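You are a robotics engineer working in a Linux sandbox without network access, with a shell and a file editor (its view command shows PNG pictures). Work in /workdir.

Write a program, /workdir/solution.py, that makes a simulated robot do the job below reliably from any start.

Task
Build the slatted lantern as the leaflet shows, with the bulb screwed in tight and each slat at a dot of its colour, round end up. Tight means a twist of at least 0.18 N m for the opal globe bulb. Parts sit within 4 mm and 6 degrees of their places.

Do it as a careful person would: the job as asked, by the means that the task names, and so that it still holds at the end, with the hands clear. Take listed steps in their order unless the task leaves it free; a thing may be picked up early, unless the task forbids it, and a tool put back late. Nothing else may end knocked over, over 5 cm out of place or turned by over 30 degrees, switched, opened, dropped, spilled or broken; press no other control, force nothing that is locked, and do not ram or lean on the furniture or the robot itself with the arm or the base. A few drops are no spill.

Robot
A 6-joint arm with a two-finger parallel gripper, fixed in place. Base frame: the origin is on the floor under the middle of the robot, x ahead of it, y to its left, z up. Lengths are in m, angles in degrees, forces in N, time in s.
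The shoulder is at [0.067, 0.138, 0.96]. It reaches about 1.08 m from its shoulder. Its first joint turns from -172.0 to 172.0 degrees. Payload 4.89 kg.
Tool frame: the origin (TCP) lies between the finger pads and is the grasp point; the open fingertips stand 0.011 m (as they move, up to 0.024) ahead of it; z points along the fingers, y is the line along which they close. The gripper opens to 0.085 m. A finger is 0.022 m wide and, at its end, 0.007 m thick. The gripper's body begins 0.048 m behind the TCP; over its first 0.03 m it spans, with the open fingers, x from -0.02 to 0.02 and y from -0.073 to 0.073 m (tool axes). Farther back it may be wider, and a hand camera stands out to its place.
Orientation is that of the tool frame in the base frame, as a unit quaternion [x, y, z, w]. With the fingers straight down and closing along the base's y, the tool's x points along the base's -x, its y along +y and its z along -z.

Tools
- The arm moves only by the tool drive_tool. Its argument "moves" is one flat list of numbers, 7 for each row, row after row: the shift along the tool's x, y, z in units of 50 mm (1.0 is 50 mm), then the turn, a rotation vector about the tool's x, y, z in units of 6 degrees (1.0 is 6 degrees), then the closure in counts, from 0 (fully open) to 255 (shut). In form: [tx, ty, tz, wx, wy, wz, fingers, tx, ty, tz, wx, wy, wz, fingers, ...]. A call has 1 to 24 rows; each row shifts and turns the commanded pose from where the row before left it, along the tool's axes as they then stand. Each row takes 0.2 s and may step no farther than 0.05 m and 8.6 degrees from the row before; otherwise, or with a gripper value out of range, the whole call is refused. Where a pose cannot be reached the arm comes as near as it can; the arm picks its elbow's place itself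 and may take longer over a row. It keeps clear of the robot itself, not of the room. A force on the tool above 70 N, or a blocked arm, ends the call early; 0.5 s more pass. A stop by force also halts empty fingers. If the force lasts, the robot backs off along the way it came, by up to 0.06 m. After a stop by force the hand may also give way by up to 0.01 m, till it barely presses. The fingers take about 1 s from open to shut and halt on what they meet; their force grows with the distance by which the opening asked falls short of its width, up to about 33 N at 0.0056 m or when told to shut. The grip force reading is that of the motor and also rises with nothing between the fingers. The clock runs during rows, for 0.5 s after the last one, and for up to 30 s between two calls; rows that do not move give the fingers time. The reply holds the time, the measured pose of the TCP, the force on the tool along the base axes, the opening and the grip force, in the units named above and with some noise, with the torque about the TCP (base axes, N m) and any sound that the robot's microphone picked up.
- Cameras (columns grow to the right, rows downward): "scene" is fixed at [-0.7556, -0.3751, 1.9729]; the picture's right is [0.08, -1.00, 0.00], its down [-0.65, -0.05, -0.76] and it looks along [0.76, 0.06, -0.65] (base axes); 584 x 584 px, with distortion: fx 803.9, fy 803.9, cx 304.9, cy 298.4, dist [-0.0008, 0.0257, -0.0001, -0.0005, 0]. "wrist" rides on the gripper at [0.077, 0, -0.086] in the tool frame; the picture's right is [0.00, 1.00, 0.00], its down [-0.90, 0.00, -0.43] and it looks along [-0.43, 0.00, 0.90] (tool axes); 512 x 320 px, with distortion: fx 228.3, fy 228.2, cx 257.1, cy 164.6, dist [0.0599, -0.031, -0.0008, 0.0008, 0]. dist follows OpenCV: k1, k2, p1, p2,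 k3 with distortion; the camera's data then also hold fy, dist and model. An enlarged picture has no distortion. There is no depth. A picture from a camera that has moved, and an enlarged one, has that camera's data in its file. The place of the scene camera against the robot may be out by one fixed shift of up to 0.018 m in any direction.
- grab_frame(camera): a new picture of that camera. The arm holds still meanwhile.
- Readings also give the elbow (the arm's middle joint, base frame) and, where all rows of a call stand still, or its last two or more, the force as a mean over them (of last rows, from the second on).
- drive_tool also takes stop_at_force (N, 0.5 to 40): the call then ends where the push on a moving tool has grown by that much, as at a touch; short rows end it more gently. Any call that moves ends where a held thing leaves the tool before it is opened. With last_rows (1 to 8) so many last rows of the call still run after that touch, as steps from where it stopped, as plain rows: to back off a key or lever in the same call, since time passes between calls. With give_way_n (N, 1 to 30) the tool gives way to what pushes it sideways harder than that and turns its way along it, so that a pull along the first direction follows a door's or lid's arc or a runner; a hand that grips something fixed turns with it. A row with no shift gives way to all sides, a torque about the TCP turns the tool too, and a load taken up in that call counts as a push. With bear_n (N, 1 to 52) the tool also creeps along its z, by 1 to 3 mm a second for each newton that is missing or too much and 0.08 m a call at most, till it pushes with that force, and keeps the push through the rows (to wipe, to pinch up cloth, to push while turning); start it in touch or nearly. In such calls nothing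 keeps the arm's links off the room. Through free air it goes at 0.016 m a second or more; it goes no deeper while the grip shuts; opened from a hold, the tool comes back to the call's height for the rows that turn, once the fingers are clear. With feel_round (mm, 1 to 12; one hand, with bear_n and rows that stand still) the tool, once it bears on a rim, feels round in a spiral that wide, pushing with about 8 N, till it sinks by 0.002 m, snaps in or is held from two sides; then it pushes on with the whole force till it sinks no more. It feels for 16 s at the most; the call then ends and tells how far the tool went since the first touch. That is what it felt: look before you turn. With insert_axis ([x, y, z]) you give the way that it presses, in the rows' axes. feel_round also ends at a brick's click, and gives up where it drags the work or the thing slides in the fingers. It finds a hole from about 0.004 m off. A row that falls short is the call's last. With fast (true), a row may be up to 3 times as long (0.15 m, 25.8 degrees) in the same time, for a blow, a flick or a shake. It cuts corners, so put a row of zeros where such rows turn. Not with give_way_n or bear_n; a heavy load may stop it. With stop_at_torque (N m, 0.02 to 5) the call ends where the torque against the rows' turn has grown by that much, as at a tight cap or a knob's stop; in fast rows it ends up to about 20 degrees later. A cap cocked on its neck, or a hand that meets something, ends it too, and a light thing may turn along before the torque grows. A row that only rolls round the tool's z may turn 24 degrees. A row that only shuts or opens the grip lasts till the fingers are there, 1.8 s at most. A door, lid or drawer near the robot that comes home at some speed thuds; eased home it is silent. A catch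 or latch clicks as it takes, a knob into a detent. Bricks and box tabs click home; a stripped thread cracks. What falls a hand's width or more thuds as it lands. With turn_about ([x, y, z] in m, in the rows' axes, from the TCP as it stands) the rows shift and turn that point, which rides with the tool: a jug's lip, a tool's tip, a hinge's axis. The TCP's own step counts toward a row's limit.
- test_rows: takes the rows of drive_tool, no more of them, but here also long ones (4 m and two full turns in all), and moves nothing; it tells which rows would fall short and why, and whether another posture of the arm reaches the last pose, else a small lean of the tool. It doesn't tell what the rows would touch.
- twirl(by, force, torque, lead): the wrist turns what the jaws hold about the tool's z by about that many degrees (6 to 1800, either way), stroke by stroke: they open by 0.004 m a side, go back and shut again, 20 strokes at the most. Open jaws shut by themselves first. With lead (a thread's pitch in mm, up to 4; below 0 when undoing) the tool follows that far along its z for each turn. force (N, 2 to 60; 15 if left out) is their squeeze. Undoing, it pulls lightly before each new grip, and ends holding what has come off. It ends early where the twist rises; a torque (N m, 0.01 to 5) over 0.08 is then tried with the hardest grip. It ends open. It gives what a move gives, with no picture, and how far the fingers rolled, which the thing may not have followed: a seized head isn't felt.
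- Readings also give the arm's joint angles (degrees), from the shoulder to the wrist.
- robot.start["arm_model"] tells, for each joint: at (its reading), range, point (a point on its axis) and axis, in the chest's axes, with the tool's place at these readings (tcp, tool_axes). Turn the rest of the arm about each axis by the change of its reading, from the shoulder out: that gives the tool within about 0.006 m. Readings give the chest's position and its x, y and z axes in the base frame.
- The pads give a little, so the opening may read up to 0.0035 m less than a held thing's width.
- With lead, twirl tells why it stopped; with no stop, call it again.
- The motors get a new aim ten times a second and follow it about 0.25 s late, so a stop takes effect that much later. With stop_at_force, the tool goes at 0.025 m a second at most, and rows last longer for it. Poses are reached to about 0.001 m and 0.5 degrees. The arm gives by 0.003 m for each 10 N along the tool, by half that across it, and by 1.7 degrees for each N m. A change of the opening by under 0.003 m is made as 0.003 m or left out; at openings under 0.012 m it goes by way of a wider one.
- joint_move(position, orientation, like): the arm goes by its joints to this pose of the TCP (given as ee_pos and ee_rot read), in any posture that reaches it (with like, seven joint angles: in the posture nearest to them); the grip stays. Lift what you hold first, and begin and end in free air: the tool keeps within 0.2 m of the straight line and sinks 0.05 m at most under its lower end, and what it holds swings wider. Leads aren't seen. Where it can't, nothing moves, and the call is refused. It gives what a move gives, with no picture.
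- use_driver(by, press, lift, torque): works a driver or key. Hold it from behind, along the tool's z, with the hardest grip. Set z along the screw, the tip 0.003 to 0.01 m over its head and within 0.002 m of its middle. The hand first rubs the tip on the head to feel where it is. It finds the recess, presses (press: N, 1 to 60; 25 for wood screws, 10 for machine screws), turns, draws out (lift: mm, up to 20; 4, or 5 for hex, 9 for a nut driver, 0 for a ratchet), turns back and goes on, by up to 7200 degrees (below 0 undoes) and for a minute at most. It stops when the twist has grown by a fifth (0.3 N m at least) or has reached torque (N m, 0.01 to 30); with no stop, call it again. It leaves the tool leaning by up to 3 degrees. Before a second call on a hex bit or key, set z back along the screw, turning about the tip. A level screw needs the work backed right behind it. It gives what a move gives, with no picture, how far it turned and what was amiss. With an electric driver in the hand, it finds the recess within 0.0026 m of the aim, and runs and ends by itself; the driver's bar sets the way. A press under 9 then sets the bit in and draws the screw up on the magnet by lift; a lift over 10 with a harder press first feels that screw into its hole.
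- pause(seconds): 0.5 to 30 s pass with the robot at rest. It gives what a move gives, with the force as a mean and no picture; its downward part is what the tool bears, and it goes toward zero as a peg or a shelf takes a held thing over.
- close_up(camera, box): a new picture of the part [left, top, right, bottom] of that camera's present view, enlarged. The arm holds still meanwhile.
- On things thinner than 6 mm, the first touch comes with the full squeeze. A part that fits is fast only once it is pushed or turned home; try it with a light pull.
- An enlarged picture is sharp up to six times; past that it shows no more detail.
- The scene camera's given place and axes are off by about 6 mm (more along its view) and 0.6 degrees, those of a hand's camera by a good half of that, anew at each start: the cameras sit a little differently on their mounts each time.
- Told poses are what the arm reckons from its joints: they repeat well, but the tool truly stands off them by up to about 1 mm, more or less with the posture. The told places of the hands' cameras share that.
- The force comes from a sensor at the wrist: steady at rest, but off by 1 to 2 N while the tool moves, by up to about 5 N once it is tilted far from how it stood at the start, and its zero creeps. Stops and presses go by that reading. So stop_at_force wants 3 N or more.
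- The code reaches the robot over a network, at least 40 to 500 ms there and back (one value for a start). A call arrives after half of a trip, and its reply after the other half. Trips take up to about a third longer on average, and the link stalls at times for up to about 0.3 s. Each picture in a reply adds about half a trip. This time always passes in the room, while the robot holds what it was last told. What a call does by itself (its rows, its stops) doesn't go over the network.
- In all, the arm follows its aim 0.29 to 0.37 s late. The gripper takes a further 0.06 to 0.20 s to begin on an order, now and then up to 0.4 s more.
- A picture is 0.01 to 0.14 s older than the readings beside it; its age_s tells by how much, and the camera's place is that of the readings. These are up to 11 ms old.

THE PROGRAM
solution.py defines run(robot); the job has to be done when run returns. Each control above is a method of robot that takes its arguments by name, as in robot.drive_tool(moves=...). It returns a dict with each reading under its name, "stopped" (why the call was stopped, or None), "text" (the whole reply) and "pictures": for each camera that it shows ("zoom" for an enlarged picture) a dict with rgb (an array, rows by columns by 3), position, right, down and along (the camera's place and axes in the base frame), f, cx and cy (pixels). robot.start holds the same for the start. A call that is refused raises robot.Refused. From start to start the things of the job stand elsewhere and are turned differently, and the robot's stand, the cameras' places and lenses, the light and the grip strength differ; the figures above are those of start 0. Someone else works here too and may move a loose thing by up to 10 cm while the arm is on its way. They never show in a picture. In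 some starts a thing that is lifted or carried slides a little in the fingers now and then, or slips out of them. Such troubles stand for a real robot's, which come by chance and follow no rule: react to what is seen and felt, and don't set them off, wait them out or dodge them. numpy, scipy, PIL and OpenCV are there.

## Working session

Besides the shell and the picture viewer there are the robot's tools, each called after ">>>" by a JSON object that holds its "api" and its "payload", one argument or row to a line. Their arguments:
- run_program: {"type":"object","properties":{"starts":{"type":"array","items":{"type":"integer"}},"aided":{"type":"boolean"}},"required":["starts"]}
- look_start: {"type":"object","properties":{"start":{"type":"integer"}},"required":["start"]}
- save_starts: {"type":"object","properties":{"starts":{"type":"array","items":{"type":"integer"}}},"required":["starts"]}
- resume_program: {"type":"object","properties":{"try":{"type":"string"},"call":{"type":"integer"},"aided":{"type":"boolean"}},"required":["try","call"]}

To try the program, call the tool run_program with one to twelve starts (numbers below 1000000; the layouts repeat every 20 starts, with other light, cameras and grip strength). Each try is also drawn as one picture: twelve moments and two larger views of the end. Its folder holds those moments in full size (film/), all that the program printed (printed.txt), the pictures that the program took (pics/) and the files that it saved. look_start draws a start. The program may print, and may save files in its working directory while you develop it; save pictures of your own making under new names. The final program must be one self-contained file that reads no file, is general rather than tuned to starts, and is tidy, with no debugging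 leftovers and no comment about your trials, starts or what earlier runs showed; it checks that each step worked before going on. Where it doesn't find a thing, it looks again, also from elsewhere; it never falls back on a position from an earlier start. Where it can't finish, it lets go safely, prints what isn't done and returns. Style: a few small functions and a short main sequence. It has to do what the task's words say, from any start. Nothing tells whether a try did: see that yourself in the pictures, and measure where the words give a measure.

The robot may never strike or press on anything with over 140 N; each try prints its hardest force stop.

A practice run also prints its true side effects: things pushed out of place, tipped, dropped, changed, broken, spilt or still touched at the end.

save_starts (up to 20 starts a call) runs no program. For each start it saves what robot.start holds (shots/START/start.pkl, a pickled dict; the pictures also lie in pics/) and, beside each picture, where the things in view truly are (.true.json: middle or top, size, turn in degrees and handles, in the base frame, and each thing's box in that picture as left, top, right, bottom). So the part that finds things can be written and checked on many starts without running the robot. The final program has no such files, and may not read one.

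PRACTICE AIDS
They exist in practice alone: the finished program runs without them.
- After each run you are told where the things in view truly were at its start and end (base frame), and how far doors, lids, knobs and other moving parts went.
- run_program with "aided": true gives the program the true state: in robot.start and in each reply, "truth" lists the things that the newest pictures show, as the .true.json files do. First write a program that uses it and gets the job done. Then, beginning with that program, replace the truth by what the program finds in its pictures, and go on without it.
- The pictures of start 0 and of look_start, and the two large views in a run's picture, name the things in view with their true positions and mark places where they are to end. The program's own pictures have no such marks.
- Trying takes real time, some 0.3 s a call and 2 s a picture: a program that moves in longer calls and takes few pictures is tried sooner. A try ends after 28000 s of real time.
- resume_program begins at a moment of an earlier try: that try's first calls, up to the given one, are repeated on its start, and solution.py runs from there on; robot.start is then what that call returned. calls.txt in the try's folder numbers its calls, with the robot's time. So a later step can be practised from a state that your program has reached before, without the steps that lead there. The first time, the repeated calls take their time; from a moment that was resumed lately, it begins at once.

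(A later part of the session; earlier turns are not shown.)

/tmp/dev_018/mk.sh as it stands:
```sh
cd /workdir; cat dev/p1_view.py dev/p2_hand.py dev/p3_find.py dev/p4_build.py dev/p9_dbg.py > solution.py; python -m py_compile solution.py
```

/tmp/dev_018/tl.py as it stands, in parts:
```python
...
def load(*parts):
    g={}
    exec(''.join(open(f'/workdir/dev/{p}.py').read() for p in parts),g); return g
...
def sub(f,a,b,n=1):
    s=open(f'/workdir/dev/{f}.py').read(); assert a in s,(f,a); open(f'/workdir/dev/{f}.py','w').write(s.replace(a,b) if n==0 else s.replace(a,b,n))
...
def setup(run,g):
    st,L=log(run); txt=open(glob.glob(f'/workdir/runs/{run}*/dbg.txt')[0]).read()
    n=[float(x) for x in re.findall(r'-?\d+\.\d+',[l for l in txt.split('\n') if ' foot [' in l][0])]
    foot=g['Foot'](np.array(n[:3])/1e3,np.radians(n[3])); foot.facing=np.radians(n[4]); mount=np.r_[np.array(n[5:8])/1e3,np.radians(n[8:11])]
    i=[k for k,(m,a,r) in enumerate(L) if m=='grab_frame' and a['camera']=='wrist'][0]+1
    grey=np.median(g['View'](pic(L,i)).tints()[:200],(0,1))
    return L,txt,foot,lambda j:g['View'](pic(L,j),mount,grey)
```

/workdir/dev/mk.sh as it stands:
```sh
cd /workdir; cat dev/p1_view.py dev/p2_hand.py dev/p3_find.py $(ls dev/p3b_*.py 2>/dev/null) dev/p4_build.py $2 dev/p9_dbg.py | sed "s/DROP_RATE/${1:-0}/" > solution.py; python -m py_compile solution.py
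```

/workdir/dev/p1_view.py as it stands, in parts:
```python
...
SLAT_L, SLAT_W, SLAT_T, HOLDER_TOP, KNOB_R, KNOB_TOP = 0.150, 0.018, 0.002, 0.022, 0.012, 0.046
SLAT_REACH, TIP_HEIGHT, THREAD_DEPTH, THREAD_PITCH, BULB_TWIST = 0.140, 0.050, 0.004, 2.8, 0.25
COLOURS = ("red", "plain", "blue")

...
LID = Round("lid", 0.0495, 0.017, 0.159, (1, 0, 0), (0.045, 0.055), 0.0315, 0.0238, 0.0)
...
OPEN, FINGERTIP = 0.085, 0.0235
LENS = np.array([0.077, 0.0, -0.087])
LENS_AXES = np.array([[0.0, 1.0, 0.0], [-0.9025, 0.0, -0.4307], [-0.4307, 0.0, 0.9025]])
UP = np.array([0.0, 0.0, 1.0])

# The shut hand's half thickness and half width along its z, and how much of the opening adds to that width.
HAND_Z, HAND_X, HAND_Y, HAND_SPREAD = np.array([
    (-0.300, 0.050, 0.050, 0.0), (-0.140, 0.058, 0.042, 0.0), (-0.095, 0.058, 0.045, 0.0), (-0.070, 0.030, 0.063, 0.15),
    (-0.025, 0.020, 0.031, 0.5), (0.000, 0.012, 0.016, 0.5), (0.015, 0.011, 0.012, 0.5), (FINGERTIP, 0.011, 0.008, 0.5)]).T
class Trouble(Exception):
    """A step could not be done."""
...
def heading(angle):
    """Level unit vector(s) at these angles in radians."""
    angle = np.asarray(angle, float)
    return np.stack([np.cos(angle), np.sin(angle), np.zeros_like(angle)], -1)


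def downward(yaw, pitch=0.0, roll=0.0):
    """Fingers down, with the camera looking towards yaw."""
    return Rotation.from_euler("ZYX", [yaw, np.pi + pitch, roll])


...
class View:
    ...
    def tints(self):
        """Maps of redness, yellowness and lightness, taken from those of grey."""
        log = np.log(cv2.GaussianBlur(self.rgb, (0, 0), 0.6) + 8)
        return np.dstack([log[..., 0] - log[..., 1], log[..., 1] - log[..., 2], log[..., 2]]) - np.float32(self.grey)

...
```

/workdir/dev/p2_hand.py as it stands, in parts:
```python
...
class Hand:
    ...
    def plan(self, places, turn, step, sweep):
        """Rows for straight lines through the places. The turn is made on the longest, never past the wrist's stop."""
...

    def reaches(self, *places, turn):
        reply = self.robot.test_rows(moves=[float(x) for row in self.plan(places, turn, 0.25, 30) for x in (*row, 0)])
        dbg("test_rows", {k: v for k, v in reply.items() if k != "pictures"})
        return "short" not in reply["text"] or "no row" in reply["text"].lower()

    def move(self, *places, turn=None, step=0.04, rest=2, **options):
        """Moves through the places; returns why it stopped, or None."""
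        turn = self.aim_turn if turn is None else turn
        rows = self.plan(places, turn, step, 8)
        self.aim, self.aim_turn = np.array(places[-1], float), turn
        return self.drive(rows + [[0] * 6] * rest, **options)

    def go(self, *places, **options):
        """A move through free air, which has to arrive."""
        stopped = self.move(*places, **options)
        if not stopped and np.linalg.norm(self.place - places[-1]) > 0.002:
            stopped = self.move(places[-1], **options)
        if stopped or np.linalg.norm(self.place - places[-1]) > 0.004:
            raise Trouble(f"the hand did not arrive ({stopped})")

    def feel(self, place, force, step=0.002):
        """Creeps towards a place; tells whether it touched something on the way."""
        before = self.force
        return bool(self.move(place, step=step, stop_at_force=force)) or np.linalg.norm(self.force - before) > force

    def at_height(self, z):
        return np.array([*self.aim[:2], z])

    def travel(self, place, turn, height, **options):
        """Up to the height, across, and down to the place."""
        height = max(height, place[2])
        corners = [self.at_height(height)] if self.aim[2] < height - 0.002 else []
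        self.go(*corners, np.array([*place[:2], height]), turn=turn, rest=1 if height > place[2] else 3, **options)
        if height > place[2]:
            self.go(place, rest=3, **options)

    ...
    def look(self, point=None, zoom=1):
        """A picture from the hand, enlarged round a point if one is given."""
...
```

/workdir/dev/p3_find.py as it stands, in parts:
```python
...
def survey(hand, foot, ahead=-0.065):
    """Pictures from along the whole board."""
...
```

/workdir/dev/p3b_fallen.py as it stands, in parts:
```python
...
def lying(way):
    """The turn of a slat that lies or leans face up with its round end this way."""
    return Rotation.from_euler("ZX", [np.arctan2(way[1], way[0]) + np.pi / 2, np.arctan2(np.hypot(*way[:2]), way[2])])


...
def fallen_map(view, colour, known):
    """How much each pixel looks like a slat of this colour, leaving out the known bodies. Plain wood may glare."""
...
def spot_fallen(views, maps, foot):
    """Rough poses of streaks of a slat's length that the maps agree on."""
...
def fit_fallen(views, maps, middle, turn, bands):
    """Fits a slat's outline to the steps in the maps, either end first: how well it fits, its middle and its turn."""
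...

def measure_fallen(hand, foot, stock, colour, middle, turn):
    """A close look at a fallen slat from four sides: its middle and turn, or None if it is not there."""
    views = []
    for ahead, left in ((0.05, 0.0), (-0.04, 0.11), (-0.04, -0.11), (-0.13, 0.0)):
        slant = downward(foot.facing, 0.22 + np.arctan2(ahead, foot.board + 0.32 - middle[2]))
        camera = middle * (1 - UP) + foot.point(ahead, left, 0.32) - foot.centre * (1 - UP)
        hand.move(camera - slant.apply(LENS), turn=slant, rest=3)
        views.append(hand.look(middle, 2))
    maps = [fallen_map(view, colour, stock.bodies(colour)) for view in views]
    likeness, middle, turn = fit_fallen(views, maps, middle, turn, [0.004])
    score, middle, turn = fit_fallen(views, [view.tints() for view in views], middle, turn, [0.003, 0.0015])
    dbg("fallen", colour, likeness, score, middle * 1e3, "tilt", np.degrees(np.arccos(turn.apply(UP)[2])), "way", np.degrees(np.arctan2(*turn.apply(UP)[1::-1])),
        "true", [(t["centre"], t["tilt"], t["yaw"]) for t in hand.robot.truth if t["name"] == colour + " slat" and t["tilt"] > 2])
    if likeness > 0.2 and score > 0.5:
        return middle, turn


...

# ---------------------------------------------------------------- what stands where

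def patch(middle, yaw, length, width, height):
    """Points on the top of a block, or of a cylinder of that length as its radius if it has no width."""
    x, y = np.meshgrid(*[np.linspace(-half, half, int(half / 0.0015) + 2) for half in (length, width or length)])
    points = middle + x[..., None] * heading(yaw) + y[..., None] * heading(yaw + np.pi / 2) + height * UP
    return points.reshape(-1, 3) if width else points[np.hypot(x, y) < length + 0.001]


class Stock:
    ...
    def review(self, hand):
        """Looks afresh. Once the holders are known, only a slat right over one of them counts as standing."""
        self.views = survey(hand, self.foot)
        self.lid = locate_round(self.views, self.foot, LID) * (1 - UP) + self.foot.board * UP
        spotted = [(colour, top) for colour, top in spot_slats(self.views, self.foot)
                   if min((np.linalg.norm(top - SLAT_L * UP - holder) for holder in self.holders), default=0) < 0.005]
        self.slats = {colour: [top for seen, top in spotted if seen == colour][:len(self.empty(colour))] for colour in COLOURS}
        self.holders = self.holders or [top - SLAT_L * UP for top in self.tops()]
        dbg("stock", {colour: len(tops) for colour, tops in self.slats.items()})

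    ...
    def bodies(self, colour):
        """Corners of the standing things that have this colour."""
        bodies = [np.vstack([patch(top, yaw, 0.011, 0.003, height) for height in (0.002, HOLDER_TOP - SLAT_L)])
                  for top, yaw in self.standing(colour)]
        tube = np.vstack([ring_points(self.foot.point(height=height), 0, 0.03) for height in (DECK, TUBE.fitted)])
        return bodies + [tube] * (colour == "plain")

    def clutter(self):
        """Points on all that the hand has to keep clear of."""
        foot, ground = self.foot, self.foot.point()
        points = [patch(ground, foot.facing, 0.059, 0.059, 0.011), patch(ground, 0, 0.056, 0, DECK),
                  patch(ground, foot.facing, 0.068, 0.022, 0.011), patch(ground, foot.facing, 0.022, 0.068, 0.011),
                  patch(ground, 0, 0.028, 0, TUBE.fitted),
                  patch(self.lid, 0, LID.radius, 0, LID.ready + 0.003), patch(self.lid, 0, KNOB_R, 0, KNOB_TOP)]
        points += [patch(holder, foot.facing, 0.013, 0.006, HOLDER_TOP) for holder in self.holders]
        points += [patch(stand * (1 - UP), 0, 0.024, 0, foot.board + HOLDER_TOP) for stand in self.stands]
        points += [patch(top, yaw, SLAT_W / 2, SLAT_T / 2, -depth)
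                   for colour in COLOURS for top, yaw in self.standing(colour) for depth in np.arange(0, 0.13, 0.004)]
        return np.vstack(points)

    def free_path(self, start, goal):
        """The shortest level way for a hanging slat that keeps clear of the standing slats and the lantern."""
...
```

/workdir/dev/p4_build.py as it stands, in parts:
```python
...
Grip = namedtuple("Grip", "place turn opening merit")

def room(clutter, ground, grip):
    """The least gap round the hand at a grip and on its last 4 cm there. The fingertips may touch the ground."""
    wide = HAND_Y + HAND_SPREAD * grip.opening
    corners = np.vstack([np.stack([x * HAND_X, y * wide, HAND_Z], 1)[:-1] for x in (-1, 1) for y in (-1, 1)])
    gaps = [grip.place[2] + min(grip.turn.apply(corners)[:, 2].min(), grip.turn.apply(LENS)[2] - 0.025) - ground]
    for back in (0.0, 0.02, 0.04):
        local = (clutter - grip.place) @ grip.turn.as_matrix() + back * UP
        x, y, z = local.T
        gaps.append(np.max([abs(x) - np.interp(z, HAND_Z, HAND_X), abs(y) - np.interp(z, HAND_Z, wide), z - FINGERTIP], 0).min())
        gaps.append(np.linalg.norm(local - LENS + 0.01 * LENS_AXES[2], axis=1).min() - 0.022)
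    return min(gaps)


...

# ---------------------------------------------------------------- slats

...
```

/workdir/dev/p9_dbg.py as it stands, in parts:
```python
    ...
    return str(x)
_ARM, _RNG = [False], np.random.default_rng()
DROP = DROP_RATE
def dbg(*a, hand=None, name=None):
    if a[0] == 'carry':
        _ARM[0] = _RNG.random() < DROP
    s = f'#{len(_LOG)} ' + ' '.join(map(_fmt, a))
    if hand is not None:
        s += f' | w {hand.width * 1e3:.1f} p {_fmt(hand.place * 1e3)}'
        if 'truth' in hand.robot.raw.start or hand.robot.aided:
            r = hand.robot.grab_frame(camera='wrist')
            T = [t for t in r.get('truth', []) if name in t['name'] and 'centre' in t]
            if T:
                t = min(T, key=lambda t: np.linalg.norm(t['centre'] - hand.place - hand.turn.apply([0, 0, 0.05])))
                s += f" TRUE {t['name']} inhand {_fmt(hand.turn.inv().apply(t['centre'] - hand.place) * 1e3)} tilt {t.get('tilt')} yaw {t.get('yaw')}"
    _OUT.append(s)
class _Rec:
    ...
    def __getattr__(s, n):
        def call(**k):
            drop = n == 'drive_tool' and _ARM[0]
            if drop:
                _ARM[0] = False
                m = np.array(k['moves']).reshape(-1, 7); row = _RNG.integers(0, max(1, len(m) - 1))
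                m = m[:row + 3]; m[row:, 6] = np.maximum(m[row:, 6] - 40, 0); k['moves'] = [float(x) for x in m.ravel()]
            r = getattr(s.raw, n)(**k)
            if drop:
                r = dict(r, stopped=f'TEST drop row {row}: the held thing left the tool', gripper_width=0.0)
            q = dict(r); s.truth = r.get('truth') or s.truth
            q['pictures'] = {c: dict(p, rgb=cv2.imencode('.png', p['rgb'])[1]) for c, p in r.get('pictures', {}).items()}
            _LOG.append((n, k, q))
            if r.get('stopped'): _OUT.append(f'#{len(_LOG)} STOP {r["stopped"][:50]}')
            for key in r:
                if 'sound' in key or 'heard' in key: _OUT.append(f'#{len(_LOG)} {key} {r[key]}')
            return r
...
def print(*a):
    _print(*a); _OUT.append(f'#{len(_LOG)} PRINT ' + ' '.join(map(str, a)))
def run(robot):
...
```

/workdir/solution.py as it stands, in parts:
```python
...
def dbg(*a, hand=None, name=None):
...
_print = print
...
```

```bash
cd /workdir; /tmp/py - <<'E'
from tl import *
s=open('dev/p3b_fallen.py').read()
a=s.index('def measure_fallen'); b=s.index('# ---------------------------------------------------------------- what stands where')
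s=s[:a]+'''def match_fallen(views, maps, middle, turn, bands):
    """Fits a slat first by its colour, then by its edges: the product of both scores, its middle and its turn."""
    likeness, middle, turn = fit_fallen(views, maps, middle, turn, bands[:-1])
    sharpness, middle, turn = fit_fallen(views, [view.tints() for view in views], middle, turn, bands[-1:])
    return likeness * sharpness, middle, turn


def measure_fallen(hand, foot, stock, colour, middle, turn):
    """A close look at a fallen slat from four sides: its middle and turn, or None if it is not there."""
    views = []
    for ahead, left in ((0.05, 0.0), (-0.04, 0.11), (-0.04, -0.11), (-0.13, 0.0)):
        slant = downward(foot.facing, 0.22 + np.arctan2(ahead, foot.board + 0.32 - middle[2]))
        camera = middle * (1 - UP) + foot.point(ahead, left, 0.32) - foot.centre * (1 - UP)
        hand.move(camera - slant.apply(LENS), turn=slant, rest=3)
        views.append(hand.look(middle, 2))
    maps = [fallen_map(view, colour, stock.bodies(colour)) for view in views]
    score, middle, turn = match_fallen(views, maps, middle, turn, (0.008, 0.004, 0.002))
    dbg("fallen", colour, score, middle * 1e3, "tilt", np.degrees(np.arccos(turn.apply(UP)[2])), "way", np.degrees(np.arctan2(*turn.apply(UP)[1::-1])),
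        "true", [(t["centre"], t["tilt"]) for t in hand.robot.truth if t["name"] == colour + " slat" and t["tilt"] > 2])
    if score > 0.18:
        return middle, turn


def find_fallen(hand, foot, stock, colour):
    """Searches the table for a fallen slat of this colour: its middle and turn."""
    views = stock.views + survey(hand, foot, 0.06)
    maps = [fallen_map(view, colour, stock.bodies(colour)) for view in views]
    fits = [match_fallen(views, maps, *rough, (0.008, 0.004, 0.003)) for rough in spot_fallen(views, maps, foot)]
    for _, middle, turn in sorted(fits, key=lambda fit: -fit[0])[:3]:
        pose = measure_fallen(hand, foot, stock, colour, middle, turn)
        if pose:
            return pose
    raise Trouble(f"a {colour} slat is nowhere to be seen")


'''+s[b:]
s=s.replace("for holder in self.holders), default=0) < 0.005]","for holder in self.holders), default=0) < 0.011]")
s=s.replace('''        return np.vstack(points)

    def free_path''','''        points += [patch(foot.point(0.145 + height / 2, 0.06), foot.facing, 0.0, 0.26, height) for height in np.arange(0, 0.25, 0.01)]
        return np.vstack(points)

    def free_path''')
s=s.replace('"""Points on all that the hand has to keep clear of."""','"""Points on all that the hand has to keep clear of, with a sloping wall for the leaflet behind the board."""')
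open('dev/p3b_fallen.py','w').write(s)

s=open('dev/p2_hand.py').read()
a=s.index('    def reaches'); b=s.index('    def move')
s=s[:a]+'''    def reaches(self, *places, turn):
        moves = [float(x) for row in self.plan(places, turn, 0.25, 30) for x in (*row, 0)]
        return "every row is in reach" in self.robot.test_rows(moves=moves)["text"]

'''+s[b:]
open('dev/p2_hand.py','w').write(s)

sub('p1_view','''UP = np.array([0.0, 0.0, 1.0])
''','''UP = np.array([0.0, 0.0, 1.0])

# The wrist's three joints: how far each lies from the one before, counted from the TCP, and their half size.
WRIST_BACK, WRIST_IN, WRIST_RIGHT, WRIST_R = 0.242, 0.100, 0.130, 0.060
''')

s=open('dev/p4_build.py').read()
a=s.index('def room('); b=s.index('# ---------------------------------------------------------------- slats')
s=s[:a]+'''def wrist_joints(grip):
    """Where the wrist's three joints are at a grip."""
    way = grip.turn.apply(UP)
    last = grip.place - WRIST_BACK * way
    left = heading(np.arctan2(last[1], last[0]) + np.arccos(min(WRIST_RIGHT / np.hypot(*last[:2]), 1)))
    middle = last - WRIST_IN * np.cross(way, left) / np.linalg.norm(np.cross(way, left))
    return last, middle, middle - WRIST_RIGHT * left


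def room(clutter, ground, grip):
    """The least gap round hand and wrist at a grip and on its last 4 cm there. The fingertips may touch the ground."""
    wide = HAND_Y + HAND_SPREAD * grip.opening
    corners = np.vstack([np.stack([x * HAND_X, y * wide, HAND_Z], 1)[:-1] for x in (-1, 1) for y in (-1, 1)])
    gaps = [grip.place[2] + grip.turn.apply(corners)[:, 2].min() - ground + GRIP_DEPTH]
    balls = [(grip.place + grip.turn.apply(LENS - 0.01 * LENS_AXES[2]), 0.025)] + [(joint, WRIST_R) for joint in wrist_joints(grip)]
    gaps += [min(np.linalg.norm(clutter - ball, axis=1).min(), ball[2] - ground) - radius for ball, radius in balls]
    for back in (0.0, 0.02, 0.04):
        x, y, z = ((clutter - grip.place) @ grip.turn.as_matrix() + back * UP).T
        gaps.append(np.max([abs(x) - np.interp(z, HAND_Z, HAND_X), abs(y) - np.interp(z, HAND_Z, wide), z - FINGERTIP], 0).min())
    return min(gaps)


def handy(grip):
    """Whether the fingers point well enough down and the wrist is far from its stop."""
    yaw = (grip.turn * downward(0).inv()).as_euler("ZYX")[0]
    return np.cos(yaw - np.arctan2(grip.place[1], grip.place[0])) > -0.6 and grip.turn.apply(UP)[2] < -0.37


def workable(hand, stock, grips, gap, ground=np.inf):
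    """The grips that leave this gap and are in reach, the best first."""
    clutter, board = stock.clutter(), stock.foot.board
    rated = [(room(clutter, min(ground, board), grip), grip) for grip in filter(handy, grips)]
    for free, grip in sorted(rated, key=lambda pair: -min(pair[0], 0.01) - pair[1].merit):
        before = grip.place - 0.04 * grip.turn.apply(UP)
        if free > gap and hand.reaches(before * (1 - UP) + (board + 0.24) * UP, before, grip.place, turn=grip.turn):
            dbg("workable", len(rated), free * 1e3)
            yield grip


def face_grips(middle, turn):
    """Ways to take a slat by its faces from beyond its round end."""
    for overlap in (0.02, 0.03):
        for side in "xy":
            place = middle + turn.apply(UP) * (SLAT_L / 2 - overlap + FINGERTIP)
            yield Grip(place, turn * Rotation.from_euler(side, np.pi), 0.012, overlap / 10)


def edge_grips(middle, turn, ground):
    """Ways to take a slat by its edges from over its upper face. Where it is off the ground they may be slanted."""
    for along in np.arange(-0.06, 0.061, 0.0075):
        point = middle + along * turn.apply(UP)
        for slant in range(-60, 61, 15) if point[2] - ground > 0.02 else [0]:
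            for side in (-90, 90):
                held = turn * Rotation.from_euler("XZ", [90 + slant, side], degrees=True)
                merit = min(point[2] - ground, GRIP_DEPTH) - abs(along) / 30 - abs(slant) / 30000
                yield Grip(point + held.apply(UP) * (GRIP_DEPTH - FINGERTIP), held, SLAT_W + 0.008, merit)


def props(hand, stock):
    """Poses of a slat that leans on the lid's knob so that the hand can get at its round end."""
    clutter = stock.clutter()
    clutter = clutter[np.linalg.norm((clutter - stock.lid)[:, :2], axis=1) > LID.radius + 0.002]
    for way in heading(np.radians(np.arange(0, 360, 15))):
        turn = lying(np.sqrt(PROP_LENGTH ** 2 - KNOB_TOP ** 2) * way + KNOB_TOP * UP)
        middle = stock.lid + KNOB_TOP * UP - KNOB_R * way + turn.apply([0, SLAT_T, SLAT_L / 2 - PROP_LENGTH])
        x, _, z = turn.inv().apply(clutter - middle).T
        if np.maximum(abs(x) - SLAT_W / 2, abs(z) - SLAT_L / 2).min() > 0.005:
            if next(workable(hand, stock, face_grips(middle, turn), 0.004), None):
                yield middle, turn


def carried(grip, pose, goal):
    """The hand's pose when the slat in this grip has gone from one pose to another. Fingers near the vertical are best."""
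    change = goal[1] * pose[1].inv()
    turn = change * grip.turn
    return Grip(goal[0] + change.apply(grip.place - pose[0]), turn, grip.opening, -turn.apply(UP)[2] / 200)


def approach(hand, foot, grip):
    """Comes down to just short of a grip, feeling its way."""
    way = grip.turn.apply(UP)
    hand.travel(grip.place - 0.04 * way + 0.03 * UP, grip.turn, foot.board + 0.24)
    if hand.feel(grip.place - 0.04 * way, 5, step=0.005) or hand.feel(grip.place - 0.012 * way, 4, step=0.005):
        raise Trouble("the hand met something on its way down")


def take(hand, foot, grip, width):
    """Closes the fingers on a slat at this grip, or on the ground short of it, and lifts it over all else."""
    hand.opening = grip.opening
    approach(hand, foot, grip)
    if hand.feel(grip.place, 3, step=0.001):
        hand.move(hand.aim + 0.001 * grip.turn.apply(UP), rest=3)
    dbg("at grip", grip.turn.inv().apply(hand.place - grip.place) * 1e3, hand.force)
    if abs(hand.grip(0.0) - width) > width / 10 + 0.001:
        raise Trouble("the fallen slat is not between the fingers")
    dbg("taken", hand=hand, name="slat")
    taken = grip._replace(place=hand.place, turn=hand.turn)
    hand.go(hand.aim + 0.02 * UP, step=0.005, rest=0)
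    hand.go(hand.at_height(foot.board + 0.24), step=0.03)
    return taken


def prop_up(hand, foot, stock, pose):
    """Takes a slat by its edges and leans it on the lid's knob; returns its pose there."""
    ground = pose[0][2] - SLAT_L / 2 * abs(pose[1].apply(UP)[2])
    goals = list(props(hand, stock))
    plans = ((grip, goal) for gap in (0.005, 0.0) for grip in workable(hand, stock, edge_grips(*pose, ground), gap, ground)
             for goal in sorted(goals, key=lambda goal: -carried(grip, pose, goal).merit)
             if next(workable(hand, stock, [carried(grip, pose, goal)], gap), None))
    grip, goal = next(plans, (None, None))
    if grip is None:
        raise Trouble("there is no room to take up the fallen slat")
    dbg("edge grip", len(goals), pose[1].inv().apply(grip.place - pose[0]) * 1e3, "tilt", np.degrees(np.arccos(-grip.turn.apply(UP)[2])), "way", np.degrees(np.arctan2(*goal[1].apply(UP)[1::-1]) - foot.facing))
    rest = carried(take(hand, foot, grip, SLAT_W), pose, goal)
    approach(hand, foot, rest)
    hand.feel(rest.place - 0.001 * UP, 3)
    dbg("laid", (hand.place - rest.place) * 1e3, hand.force, hand=hand, name="slat")
    hand.grip(grip.opening)
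    hand.go(hand.aim - 0.04 * rest.turn.apply(UP), step=0.01, rest=0)
    hand.go(hand.at_height(foot.board + 0.22), rest=0)
    return goal


def rescue_slat(hand, foot, stock, colour):
    """Takes up a fallen slat so that it hangs from the fingers by its round end; returns how far it reaches."""
    pose = find_fallen(hand, foot, stock, colour)
    for _ in range(3):
        grip = next(workable(hand, stock, face_grips(*pose), 0.001), None)
        if grip:
            taken = take(hand, foot, grip, SLAT_T)
            hand.go(hand.aim, turn=downward((taken.turn * downward(0).inv()).as_euler("ZYX")[0]))
            return np.linalg.norm(pose[0] - taken.place) + SLAT_L / 2
        pose = measure_fallen(hand, foot, stock, colour, *prop_up(hand, foot, stock, pose))
        if pose is None:
            break
    raise Trouble(f"the fallen {colour} slat could not be taken up")


'''+s[b:]
open('dev/p4_build.py','w').write(s)
sub('p1_view','COLOURS = (','GRIP_DEPTH, PROP_LENGTH = 0.005, 0.095\nCOLOURS = (')
sub('p9_dbg',"    _print(*a); _OUT","    _print(*a) if a[0] != 'trying again:' else None; _OUT")
E
cat > /tmp/a.py <<'E'
from tl import *
g=load('p1_view','p2_hand','p3_find','p3b_fallen','p4_build'); g['dbg']=lambda *a,**k:None
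L,txt,foot,Vw=setup('021_start2',g); UP=g['UP']; R=g['Rotation']
class H:
    def reaches(s,*p,turn):
        return all(np.linalg.norm(g['wrist_joints'](g['Grip'](q,turn,0,0))[2]-[.06,0,.96])<.81 for q in p)
views=[Vw(i) for i in (82,84,86,88,90,92)]; g['survey']=lambda *a:views
o=foot.point(-.025)
st=g['Stock'](None,foot,[o-.005*U+.304*V,o-.065*U-.31*V]); print(len(st.clutter()))
# check wrist model
r=L[720][2]; print(g['wrist_joints'](g['Grip'](np.array([0.2795,-0.5422,0.1364]),R.from_quat([0,1,0,0]),0,0)))
t=time.time(); goals=list(g['props'](H(),st)); print([round(np.degrees(np.arctan2(*q[1].apply(UP)[1::-1]))+45) for q in goals],time.time()-t)
for u,v,a in [(-110,0,20),(-100,50,80),(0,170,90),(40,-80,150),(100,-130,30),(-40,290,90),(110,0,90),(-40,-60,100)]:
    pose=(o+u/1e3*U+v/1e3*V+.001*UP, g['lying'](np.cos(np.radians(a))*U+np.sin(np.radians(a))*V)); ground=pose[0][2]; t=time.time()
    W=g['workable']; C=g['carried']
    plans = ((gap,grip, goal) for gap in (0.005, 0.0) for grip in W(H(), st, g['edge_grips'](*pose, ground), gap, ground)
             for goal in sorted(goals, key=lambda goal: -C(grip, pose, goal).merit) if next(W(H(), st, [C(grip, pose, goal)], gap), None))
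    p=next(plans,None); print((u,v,a),p and (p[0],pose[1].inv().apply(p[1].place-pose[0])*1e3,round(np.degrees(np.arctan2(*p[2][1].apply(UP)[1::-1]))+45)),round(time.time()-t,1))
E
/tmp/py /tmp/a.py
```

```text
Traceback (most recent call last):
  File "/tmp/a.py", line 9, in <module>
    st=g['Stock'](None,foot,[o-.005*U+.304*V,o-.065*U-.31*V]); print(len(st.clutter()))
  File "<string>", line 674, in __init__
  File "<string>", line 682, in review
  File "<string>", line 687, in empty
TypeError: 'NoneType' object is not subscriptable
```

```bash
cd /workdir; sed -i "s/^o=foot.point/foot.colours=['blue','red','plain']*4; o=foot.point/" /tmp/a.py; /tmp/py /tmp/a.py
```

```text
21213
(array([ 0.28, -0.54,  0.38]), array([ 0.25, -0.45,  0.38]), array([ 0.13, -0.48,  0.38]))
[180, 195, 210, 225, -120, -105, -90] 1.006565809249878
(-110, 0, 20) (0.005, array([-0. , 18.5,  0. ]), -120) 0.3
(-100, 50, 80) (0.005, array([ 0. , 18.5,  0. ]), -120) 0.2
(0, 170, 90) None 0.5
(40, -80, 150) None 0.3
(100, -130, 30) (0.0, array([ 0. , 18.5, 52.5]), 225) 0.3
(-40, 290, 90) (0.005, array([ 0. , 18.5, 60. ]), 225) 0.3
(110, 0, 90) None 0.5
(-40, -60, 100) None 0.4
```

```bash
cd /workdir; cat >> /tmp/a.py <<'E'
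cl=st.clutter()
for u,v,a in [(110,0,90),(40,-80,150),(-40,-60,100)]:
    pose=(o+u/1e3*U+v/1e3*V+.001*UP, g['lying'](np.cos(np.radians(a))*U+np.sin(np.radians(a))*V)); ground=pose[0][2]
    G=list(g['edge_grips'](*pose,ground)); print(np.array([g['room'](cl,ground,x) if g['handy'](x) else np.nan for x in G]).reshape(-1,2).T*1e3)
print(np.array([max([g['room'](cl,ground,C(x,pose,q)) for q in goals if g['handy'](C(x,pose,q))],default=np.nan) for x in G]).reshape(-1,2).T*1e3)
E
/tmp/py /tmp/a.py | tail -8
```

```text
[[-0.71 -0.71 -0.96 -5.13 -7.21 -9.72 -9.72 -9.73 -9.73 -9.74 -9.74 -9.74 -7.21 -5.13 -0.96 -0.76 -0.76]
 [-0.71 -0.71 -0.96 -5.13 -7.21 -9.72 -9.72 -9.73 -9.73 -9.74 -9.74 -9.74 -7.21 -5.13 -0.96 -0.76 -0.76]]
[[   nan    nan    nan    nan    nan    nan    nan    nan    nan    nan    nan    nan    nan    nan    nan    nan    nan]
 [-18.06 -21.08 -24.17 -27.67 -27.91 -24.91 -21.91 -19.59 -16.57 -14.14 -16.82 -19.8  -23.39 -26.81 -28.13 -29.07 -28.03]]
[[-45.03 -40.9  -34.45 -27.99 -21.01 -13.67  -7.51  -8.2  -15.63 -22.58 -20.87 -16.16 -17.85 -18.82 -18.82 -18.82 -17.61]
 [-45.03 -40.9  -34.45 -27.99 -21.01 -13.51  -6.01  -6.15 -11.4  -11.28 -12.78 -16.16 -17.85 -18.82 -18.82 -18.82 -17.61]]
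[[-3.44 -1.4   3.37  1.31  1.31  1.31  1.31  3.5   5.12  1.5  -3.   -3.   -1.71  0.87  3.46  6.04  8.62]
 [10.75 14.38  8.67  1.63  1.63  1.63  1.63  4.35  6.76  2.1  -2.67 -2.67 -1.71  0.95  3.5   6.05  8.62]]
```

```bash
cd /workdir; /tmp/py - <<'E'
from tl import *
sub('p9_dbg','''    if a[0] == 'carry':
        _ARM[0] = _RNG.random() < DROP
''','''    if a[0] == 'SLOT':
        _WHEN[0] = _RNG.choice(['gripped', 'carry']) if _RNG.random() < DROP and not a[3] else None
    if a[0] == _WHEN[0]:
        _ARM[0], _WHEN[0] = a[0], None
''')
sub('p9_dbg','_ARM, _RNG = [False], np.random.default_rng()','_ARM, _WHEN, _RNG = [False], [None], np.random.default_rng()')
sub('p9_dbg','''                _ARM[0] = False
                m = np.array(k['moves']).reshape(-1, 7); row = _RNG.integers(0, max(1, len(m) - 1))''','''                _ARM[0] = False
                m = np.array(k['moves']).reshape(-1, 7); row = _RNG.integers(2, 5) if drop == 'gripped' else _RNG.integers(0, min(6, max(1, len(m) - 1)))''')
sub('p9_dbg',"f'TEST drop row {row}:","f'TEST drop {drop} row {row}:")
E
cat > dev/ev.sh <<'E'
# key events of runs
for d in /workdir/runs/$1*; do echo "== $(basename $d)"; grep -v -E '^#[0-9]+ (aim|tip|fit|round|streak|workable|standing|stock|slat|gripped|held|carry|foot|hover|set|twirl|STOP|LOST|heard|taken|end)( |$)' $d/dbg.txt | grep -v 'inserted 1[2-5]' | grep -v -E 'SLOT [0-9]+ [a-z]+ $' | sed 's/PRINT trying again: /! /; s/the hand did not arrive //; s/: the held thing left the tool//; s/ | w .*//' | cut -c1-${2:-150}; done
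E
sh dev/mk.sh 0.2
```

```text
(no output)
```

>>> {"api": "run_program", "payload": {
  "starts": [0,2,3,5,6,8],
  "aided": true
}}

```text
start 0: the program ran to its end; ended at 957 s after 475 calls; force stops 0; side effects: none; picture: runs/022_start0/film.png
truly, at the start (base frame, m): diffuser tube middle [0.236, -0.491, 0.809], turned -135.0 degrees; red slat middle [0.651, -0.224, 0.834], turned -45.0 degrees; plain slat middle [0.352, -0.411, 0.834], turned -45.0 degrees; blue slat middle [0.622, -0.254, 0.834], turned -45.0 degrees; red slat middle [0.381, -0.381, 0.834], turned -45.0 degrees; plain slat middle [0.322, -0.44, 0.834], turned -45.0 degrees; blue slat middle [0.681, -0.194, 0.834], turned -45.0 degrees; red slat middle [0.565, -0.197, 0.834], turned -45.0 degrees; plain slat middle [0.378, -0.497, 0.834], turned -45.0 degrees; blue slat middle [0.438, -0.437, 0.834], turned -45.0 degrees; red slat middle [0.408, -0.467, 0.834], turned -45.0 degrees; plain slat middle [0.595, -0.167, 0.834], turned -45.0 degrees; blue slat middle [0.625, -0.138, 0.834], turned -45.0 degrees; lantern lid middle [0.344, -0.588, 0.782], turned -135.0 degrees; opal globe bulb middle [0.713, -0.099, 0.791], turned -135.0 degrees
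truly, at the end (base frame, m): diffuser tube middle [0.518, -0.335, 0.835], turned -135.0 degrees; plain slat middle [0.478, -0.325, 0.84], turned -103.0 degrees; red slat middle [0.488, -0.306, 0.84], turned -133.0 degrees; blue slat middle [0.479, -0.347, 0.84], turned -73.0 degrees; plain slat middle [0.509, -0.376, 0.84], turned -14.0 degrees; blue slat middle [0.507, -0.295, 0.84], turned 16.0 degrees; red slat middle [0.49, -0.365, 0.84], turned -43.0 degrees; lantern lid middle [0.519, -0.335, 0.924], turned -135.0 degrees; lantern foot middle [0.519, -0.335, 0.791], turned -134.0 degrees; grey craft board middle [0.512, -0.328, 0.76], turned -135.0 degrees; slatted lantern leaflet middle [0.776, -0.52, 0.873], turned -142.0 degrees

start 2: the program ran to its end; ended at 645 s after 457 calls; force stops 0; side effects: none; picture: runs/022_start2/film.png
truly, at the start (base frame, m): diffuser tube middle [0.272, -0.455, 0.809], turned -135.0 degrees; red slat middle [0.687, -0.188, 0.834], turned -45.0 degrees; plain slat middle [0.387, -0.375, 0.834], turned -45.0 degrees; blue slat middle [0.657, -0.218, 0.834], turned -45.0 degrees; red slat middle [0.417, -0.345, 0.834], turned -45.0 degrees; plain slat middle [0.357, -0.405, 0.834], turned -45.0 degrees; blue slat middle [0.717, -0.159, 0.834], turned -45.0 degrees; red slat middle [0.601, -0.162, 0.834], turned -45.0 degrees; plain slat middle [0.414, -0.461, 0.834], turned -45.0 degrees; blue slat middle [0.473, -0.402, 0.834], turned -45.0 degrees; red slat middle [0.444, -0.432, 0.834], turned -45.0 degrees; plain slat middle [0.63, -0.132, 0.834], turned -45.0 degrees; blue slat middle [0.66, -0.102, 0.834], turned -45.0 degrees; lantern lid middle [0.379, -0.553, 0.782], turned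 -135.0 degrees; opal globe bulb middle [0.748, -0.063, 0.791], turned -135.0 degrees; lantern foot middle [0.554, -0.3, 0.791], turned -135.0 degrees
truly, at the end (base frame, m): diffuser tube middle [0.555, -0.299, 0.835], turned -135.0 degrees; plain slat middle [0.513, -0.29, 0.84], turned -105.0 degrees; blue slat middle [0.594, -0.288, 0.84], turned -74.0 degrees; red slat middle [0.524, -0.27, 0.84], turned -134.0 degrees; red slat middle [0.583, -0.27, 0.84], turned -45.0 degrees; blue slat middle [0.542, -0.259, 0.84], turned 16.0 degrees; plain slat middle [0.564, -0.259, 0.84], turned -13.0 degrees; lantern lid middle [0.553, -0.299, 0.924], turned -135.0 degrees; lantern foot middle [0.554, -0.3, 0.791], turned -134.0 degrees; grey craft board middle [0.547, -0.293, 0.76], turned -135.0 degrees; slatted lantern leaflet middle [0.82, -0.513, 0.873], turned -129.0 degrees

start 3: the program ran to its end; ended at 1356 s after 1045 calls; force stops 0; side effects: none; picture: runs/022_start3/film.png
truly, at the start (base frame, m): diffuser tube middle [0.378, -0.42, 0.809], turned -135.0 degrees; red slat middle [0.793, -0.153, 0.834], turned -45.0 degrees; plain slat middle [0.493, -0.34, 0.834], turned -45.0 degrees; blue slat middle [0.763, -0.183, 0.834], turned -45.0 degrees; red slat middle [0.523, -0.31, 0.834], turned -45.0 degrees; plain slat middle [0.463, -0.37, 0.834], turned -45.0 degrees; blue slat middle [0.823, -0.123, 0.834], turned -45.0 degrees; red slat middle [0.707, -0.126, 0.834], turned -45.0 degrees; plain slat middle [0.52, -0.426, 0.834], turned -45.0 degrees; blue slat middle [0.579, -0.367, 0.834], turned -45.0 degrees; red slat middle [0.55, -0.396, 0.834], turned -45.0 degrees; plain slat middle [0.736, -0.097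, 0.834], turned -45.0 degrees; blue slat middle [0.766, -0.067, 0.834], turned -45.0 degrees; lantern lid middle [0.485, -0.518, 0.782], turned -135.0 degrees; opal globe bulb middle [0.855, -0.028, 0.791], turned -135.0 degrees
truly, at the end (base frame, m): diffuser tube middle [0.66, -0.265, 0.835], turned -135.0 degrees; red slat middle [0.691, -0.293, 0.84], turned -134.0 degrees; plain slat middle [0.62, -0.255, 0.84], turned -104.0 degrees; blue slat middle [0.701, -0.253, 0.84], turned -74.0 degrees; red slat middle [0.63, -0.235, 0.84], turned -134.0 degrees; plain slat middle [0.701, -0.275, 0.84], turned 76.0 degrees; red slat middle [0.689, -0.234, 0.84], turned -43.0 degrees; blue slat middle [0.649, -0.224, 0.84], turned 16.0 degrees; plain slat middle [0.67, -0.224, 0.84], turned -14.0 degrees; lantern lid middle [0.659, -0.264, 0.924], turned -135.0 degrees; lantern foot middle [0.66, -0.264, 0.791], turned -134.0 degrees; grey craft board middle [0.653, -0.257, 0.76], turned -135.0 degrees; slatted lantern leaflet middle [0.837, -0.513, 0.873], turned -129.0 degrees

start 5: the program ran to its end; ended at 780 s after 482 calls; force stops 0; side effects: none; picture: runs/022_start5/film.png
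truly, at the start (base frame, m): diffuser tube middle [0.342, -0.597, 0.809], turned -135.0 degrees; red slat middle [0.758, -0.33, 0.834], turned -45.0 degrees; plain slat middle [0.458, -0.517, 0.834], turned -45.0 degrees; blue slat middle [0.728, -0.36, 0.834], turned -45.0 degrees; red slat middle [0.487, -0.487, 0.834], turned -45.0 degrees; plain slat middle [0.428, -0.546, 0.834], turned -45.0 degrees; blue slat middle [0.787, -0.3, 0.834], turned -45.0 degrees; red slat middle [0.671, -0.303, 0.834], turned -45.0 degrees; plain slat middle [0.485, -0.603, 0.834], turned -45.0 degrees; blue slat middle [0.544, -0.544, 0.834], turned -45.0 degrees; red slat middle [0.514, -0.573, 0.834], turned -45.0 degrees; plain slat middle [0.701, -0.273, 0.834], turned -45.0 degrees; blue slat middle [0.731, -0.244, 0.834], turned -45.0 degrees; lantern lid middle [0.45, -0.694, 0.782], turned -135.0 degrees; opal globe bulb middle [0.819, -0.205, 0.791], turned -135.0 degrees; lantern foot middle [0.625, -0.441, 0.791], turned -135.0 degrees
truly, at the end (base frame, m): diffuser tube middle [0.624, -0.442, 0.835], turned -135.0 degrees; plain slat middle [0.584, -0.431, 0.84], turned -104.0 degrees; blue slat middle [0.665, -0.429, 0.84], turned -73.0 degrees; red slat middle [0.595, -0.412, 0.84], turned -134.0 degrees; red slat middle [0.654, -0.411, 0.84], turned -44.0 degrees; blue slat middle [0.613, -0.401, 0.84], turned 17.0 degrees; plain slat middle [0.635, -0.401, 0.84], turned -14.0 degrees; lantern lid middle [0.624, -0.441, 0.924], turned -135.0 degrees; lantern foot middle [0.625, -0.441, 0.791], turned -134.0 degrees; grey craft board middle [0.618, -0.434, 0.76], turned -135.0 degrees; slatted lantern leaflet middle [0.833, -0.672, 0.873], turned -122.0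 degrees

start 6: the program ran to its end; ended at 867 s after 652 calls; force stops 0; side effects: none; picture: runs/022_start6/film.png
truly, at the start (base frame, m): diffuser tube middle [0.342, -0.455, 0.809], turned -135.0 degrees; red slat middle [0.758, -0.189, 0.834], turned -45.0 degrees; plain slat middle [0.458, -0.375, 0.834], turned -45.0 degrees; blue slat middle [0.728, -0.218, 0.834], turned -45.0 degrees; red slat middle [0.487, -0.346, 0.834], turned -45.0 degrees; plain slat middle [0.428, -0.405, 0.834], turned -45.0 degrees; blue slat middle [0.787, -0.159, 0.834], turned -45.0 degrees; red slat middle [0.671, -0.162, 0.834], turned -45.0 degrees; plain slat middle [0.485, -0.462, 0.834], turned -45.0 degrees; blue slat middle [0.544, -0.402, 0.834], turned -45.0 degrees; red slat middle [0.514, -0.432, 0.834], turned -45.0 degrees; plain slat middle [0.701, -0.132, 0.834], turned -45.0 degrees; blue slat middle [0.731, -0.102, 0.834], turned -45.0 degrees; lantern lid middle [0.45, -0.553, 0.782], turned -135.0 degrees; opal globe bulb middle [0.819, -0.063, 0.791], turned -135.0 degrees
truly, at the end (base frame, m): diffuser tube middle [0.625, -0.299, 0.835], turned -135.0 degrees; red slat middle [0.655, -0.329, 0.84], turned -134.0 degrees; plain slat middle [0.584, -0.29, 0.84], turned -104.0 degrees; blue slat middle [0.665, -0.288, 0.84], turned -74.0 degrees; red slat middle [0.595, -0.271, 0.84], turned -134.0 degrees; plain slat middle [0.666, -0.31, 0.84], turned -103.0 degrees; blue slat middle [0.585, -0.312, 0.84], turned -74.0 degrees; red slat middle [0.654, -0.269, 0.84], turned -43.0 degrees; plain slat middle [0.615, -0.341, 0.84], turned -14.0 degrees; blue slat middle [0.614, -0.261, 0.84], turned 16.0 degrees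; red slat middle [0.596, -0.33, 0.84], turned -44.0 degrees; plain slat middle [0.635, -0.261, 0.84], turned -14.0 degrees; blue slat middle [0.646, -0.184, 0.76], turned -93.0 degrees; lantern lid middle [0.45, -0.553, 0.782], turned -135.0 degrees; opal globe bulb middle [0.625, -0.299, 0.835], turned 51.0 degrees; lantern foot middle [0.625, -0.3, 0.791], turned -134.0 degrees
not done: 1 of the slats are not in their slots

start 8: the program ran to its end; ended at 697 s after 459 calls; force stops 0; side effects: none; picture: runs/022_start8/film.png
truly, at the start (base frame, m): diffuser tube middle [0.377, -0.491, 0.809], turned -135.0 degrees; red slat middle [0.793, -0.224, 0.834], turned -45.0 degrees; plain slat middle [0.493, -0.411, 0.834], turned -45.0 degrees; blue slat middle [0.763, -0.254, 0.834], turned -45.0 degrees; red slat middle [0.523, -0.381, 0.834], turned -45.0 degrees; plain slat middle [0.463, -0.44, 0.834], turned -45.0 degrees; blue slat middle [0.823, -0.194, 0.834], turned -45.0 degrees; red slat middle [0.707, -0.197, 0.834], turned -45.0 degrees; plain slat middle [0.52, -0.497, 0.834], turned -45.0 degrees; blue slat middle [0.579, -0.438, 0.834], turned -45.0 degrees; red slat middle [0.55, -0.467, 0.834], turned -45.0 degrees; plain slat middle [0.736, -0.167, 0.834], turned -45.0 degrees; blue slat middle [0.766, -0.138, 0.834], turned -45.0 degrees; lantern lid middle [0.485, -0.588, 0.782], turned -135.0 degrees; opal globe bulb middle [0.854, -0.099, 0.791], turned -135.0 degrees
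truly, at the end (base frame, m): diffuser tube middle [0.66, -0.335, 0.835], turned -135.0 degrees; plain slat middle [0.619, -0.326, 0.84], turned -104.0 degrees; red slat middle [0.63, -0.306, 0.84], turned -133.0 degrees; blue slat middle [0.62, -0.347, 0.84], turned -74.0 degrees; plain slat middle [0.65, -0.376, 0.84], turned -14.0 degrees; blue slat middle [0.649, -0.295, 0.84], turned 17.0 degrees; red slat middle [0.63, -0.367, 0.84], turned -44.0 degrees; plain slat middle [0.67, -0.293, 0.84], turned -14.0 degrees; lantern lid middle [0.661, -0.336, 0.924], turned -135.0 degrees; lantern foot middle [0.66, -0.335, 0.791], turned -134.0 degrees; grey craft board middle [0.653, -0.328, 0.76], turned -135.0 degrees; slatted lantern leaflet middle [0.829, -0.58, 0.873], turned -141.0 degrees
```

```bash
cd /workdir; sh dev/ev.sh 022 | sed 's/true \[.*//'
```

```text
== 022_start0
#101 ! (TEST drop gripped row 2)
#302 ! (TEST drop gripped row 4)
== 022_start2
#205 ! (TEST drop gripped row 4)
== 022_start3
#145 inserted 4.12 [-0.50 0.20 -0.30]
#301 ! (TEST drop carry row 2)
#318 SLOT 11 plain RESCUE
#338 fallen plain 0.83 [531.02 -321.18 783.01] tilt 90.36 way 45.90 
#361 edge grip 11 [-0.00 18.50 -60.00] tilt 0.36 way 75.04
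#366 at grip [0.20 -0.12 -0.81] [-0.30 -0.10 0.00]
#375 laid [-1.16 -0.13 0.47] [-0.40 0.00 0.00]
#387 fallen plain 0.58 [439.56 -544.71 780.15] tilt 59.01 way 29.24 
#420 edge grip 11 [0.00 18.50 -45.00] tilt 30.99 way 75.04
#425 at grip [0.69 0.40 -0.60] [-0.40 -0.50 -0.20]
#434 laid [-0.46 -0.15 -1.28] [-0.20 0.20 -0.20]
#446 fallen plain 0.59 [436.55 -545.76 779.68] tilt 59.96 way 30.53 
#479 edge grip 11 [0.00 18.50 -45.00] tilt 30.04 way 75.04
#484 at grip [0.09 0.42 0.14] [-0.40 -0.30 0.30]
#493 laid [-0.34 -0.03 -1.22] [-0.40 0.00 0.10]
#505 fallen plain 0.56 [436.81 -545.53 779.73] tilt 59.92 way 31.80 
#505 ! the fallen plain slat could not be taken up
#522 SLOT 11 plain RESCUE
#542 fallen plain 0.53 [436.61 -545.62 779.76] tilt 59.78 way 31.69 
#575 edge grip 11 [0.00 18.50 -45.00] tilt 30.22 way 75.04
#580 at grip [0.67 -0.02 -0.51] [-0.60 -0.20 -0.60]
#589 laid [-0.94 -0.74 -0.11] [-0.50 -0.40 -0.50]
#601 fallen plain 0.60 [442.08 -541.83 782.30] tilt 57.90 way 29.33 
#628 edge grip 11 [-0.00 18.50 -45.00] tilt 32.10 way 75.04
#633 at grip [0.72 -0.80 -0.74] [-0.20 -0.10 -0.30]
#642 laid [-0.91 -0.79 -1.39] [-0.20 0.00 -0.20]
#654 fallen plain 0.59 [440.67 -543.81 780.93] tilt 58.70 way 29.61 
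#685 edge grip 11 [0.00 18.50 -45.00] tilt 31.30 way 75.04
#690 at grip [1.15 -0.17 -0.04] [0.20 0.10 -0.10]
#699 laid [-0.96 -0.22 -1.17] [0.10 0.10 -0.20]
#711 fallen plain 0.53 [428.14 -545.89 778.06] tilt 61.59 way 32.51 
#711 ! the fallen plain slat could not be taken up
#728 SLOT 11 plain RESCUE
#748 fallen plain 0.51 [428.03 -545.91 777.90] tilt 61.72 way 32.40 
#788 edge grip 11 [0.00 16.02 -5.75] tilt 1.72 way 75.04
#793 at grip [0.63 -0.55 0.41] [0.10 -0.50 0.30]
#802 laid [-0.16 -0.65 -1.93] [0.40 -0.30 0.10]
#814 fallen plain 0.56 [429.72 -550.58 777.38] tilt 61.94 way 29.97 
#854 edge grip 11 [-0.00 16.02 -5.75] tilt 1.94 way -119.96
#859 at grip [0.09 -0.42 0.81] [0.20 0.10 0.10]
#869 laid [-0.31 -0.49 0.69] [0.00 -0.20 0.50]
#881 fallen plain 0.73 [510.20 -510.42 797.00] tilt 61.31 way -164.72 
#887 at grip [-0.46 -0.77 0.43] [-1.10 -0.50 0.10]
== 022_start5
#145 inserted 3.35 [-0.50 0.10 1.00]
#245 ! (TEST drop gripped row 2)
== 022_start6
#194 inserted 4.20 [-0.20 -0.20 -1.10]
#321 ! (TEST drop gripped row 4)
#428 ! (TEST drop carry row 4)
#445 SLOT 9 blue RESCUE
#465 fallen blue 0.92 [645.92 -185.48 761.22] tilt 89.60 way 177.12 
#489 edge grip 12 [0.00 18.50 60.00] tilt 0.40 way 179.97
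#496 at grip [1.57 -1.52 -2.94] [-0.40 -0.40 1.90]
#497 ! the fallen slat is not between the fingers
#514 SLOT 9 blue RESCUE
#534 fallen blue 0.92 [646.12 -184.73 761.16] tilt 89.91 way 177.20 
#558 edge grip 12 [-0.00 18.50 60.00] tilt 0.09 way 179.97
#564 at grip [-0.91 -0.65 -3.05] [-0.40 -0.40 2.80]
#565 ! the fallen slat is not between the fingers
#582 SLOT 9 blue RESCUE
#602 fallen blue 0.92 [646.09 -184.49 761.10] tilt 89.89 way 177.16 
#626 edge grip 12 [0.00 18.50 60.00] tilt 0.11 way 209.97
#632 at grip [1.28 -0.55 -2.88] [-0.40 -0.40 2.80]
#633 ! the fallen slat is not between the fingers
#650 PRINT not done: 1 of the slats are not in their slots
== 022_start8
#203 ! (TEST drop carry row 0)
```

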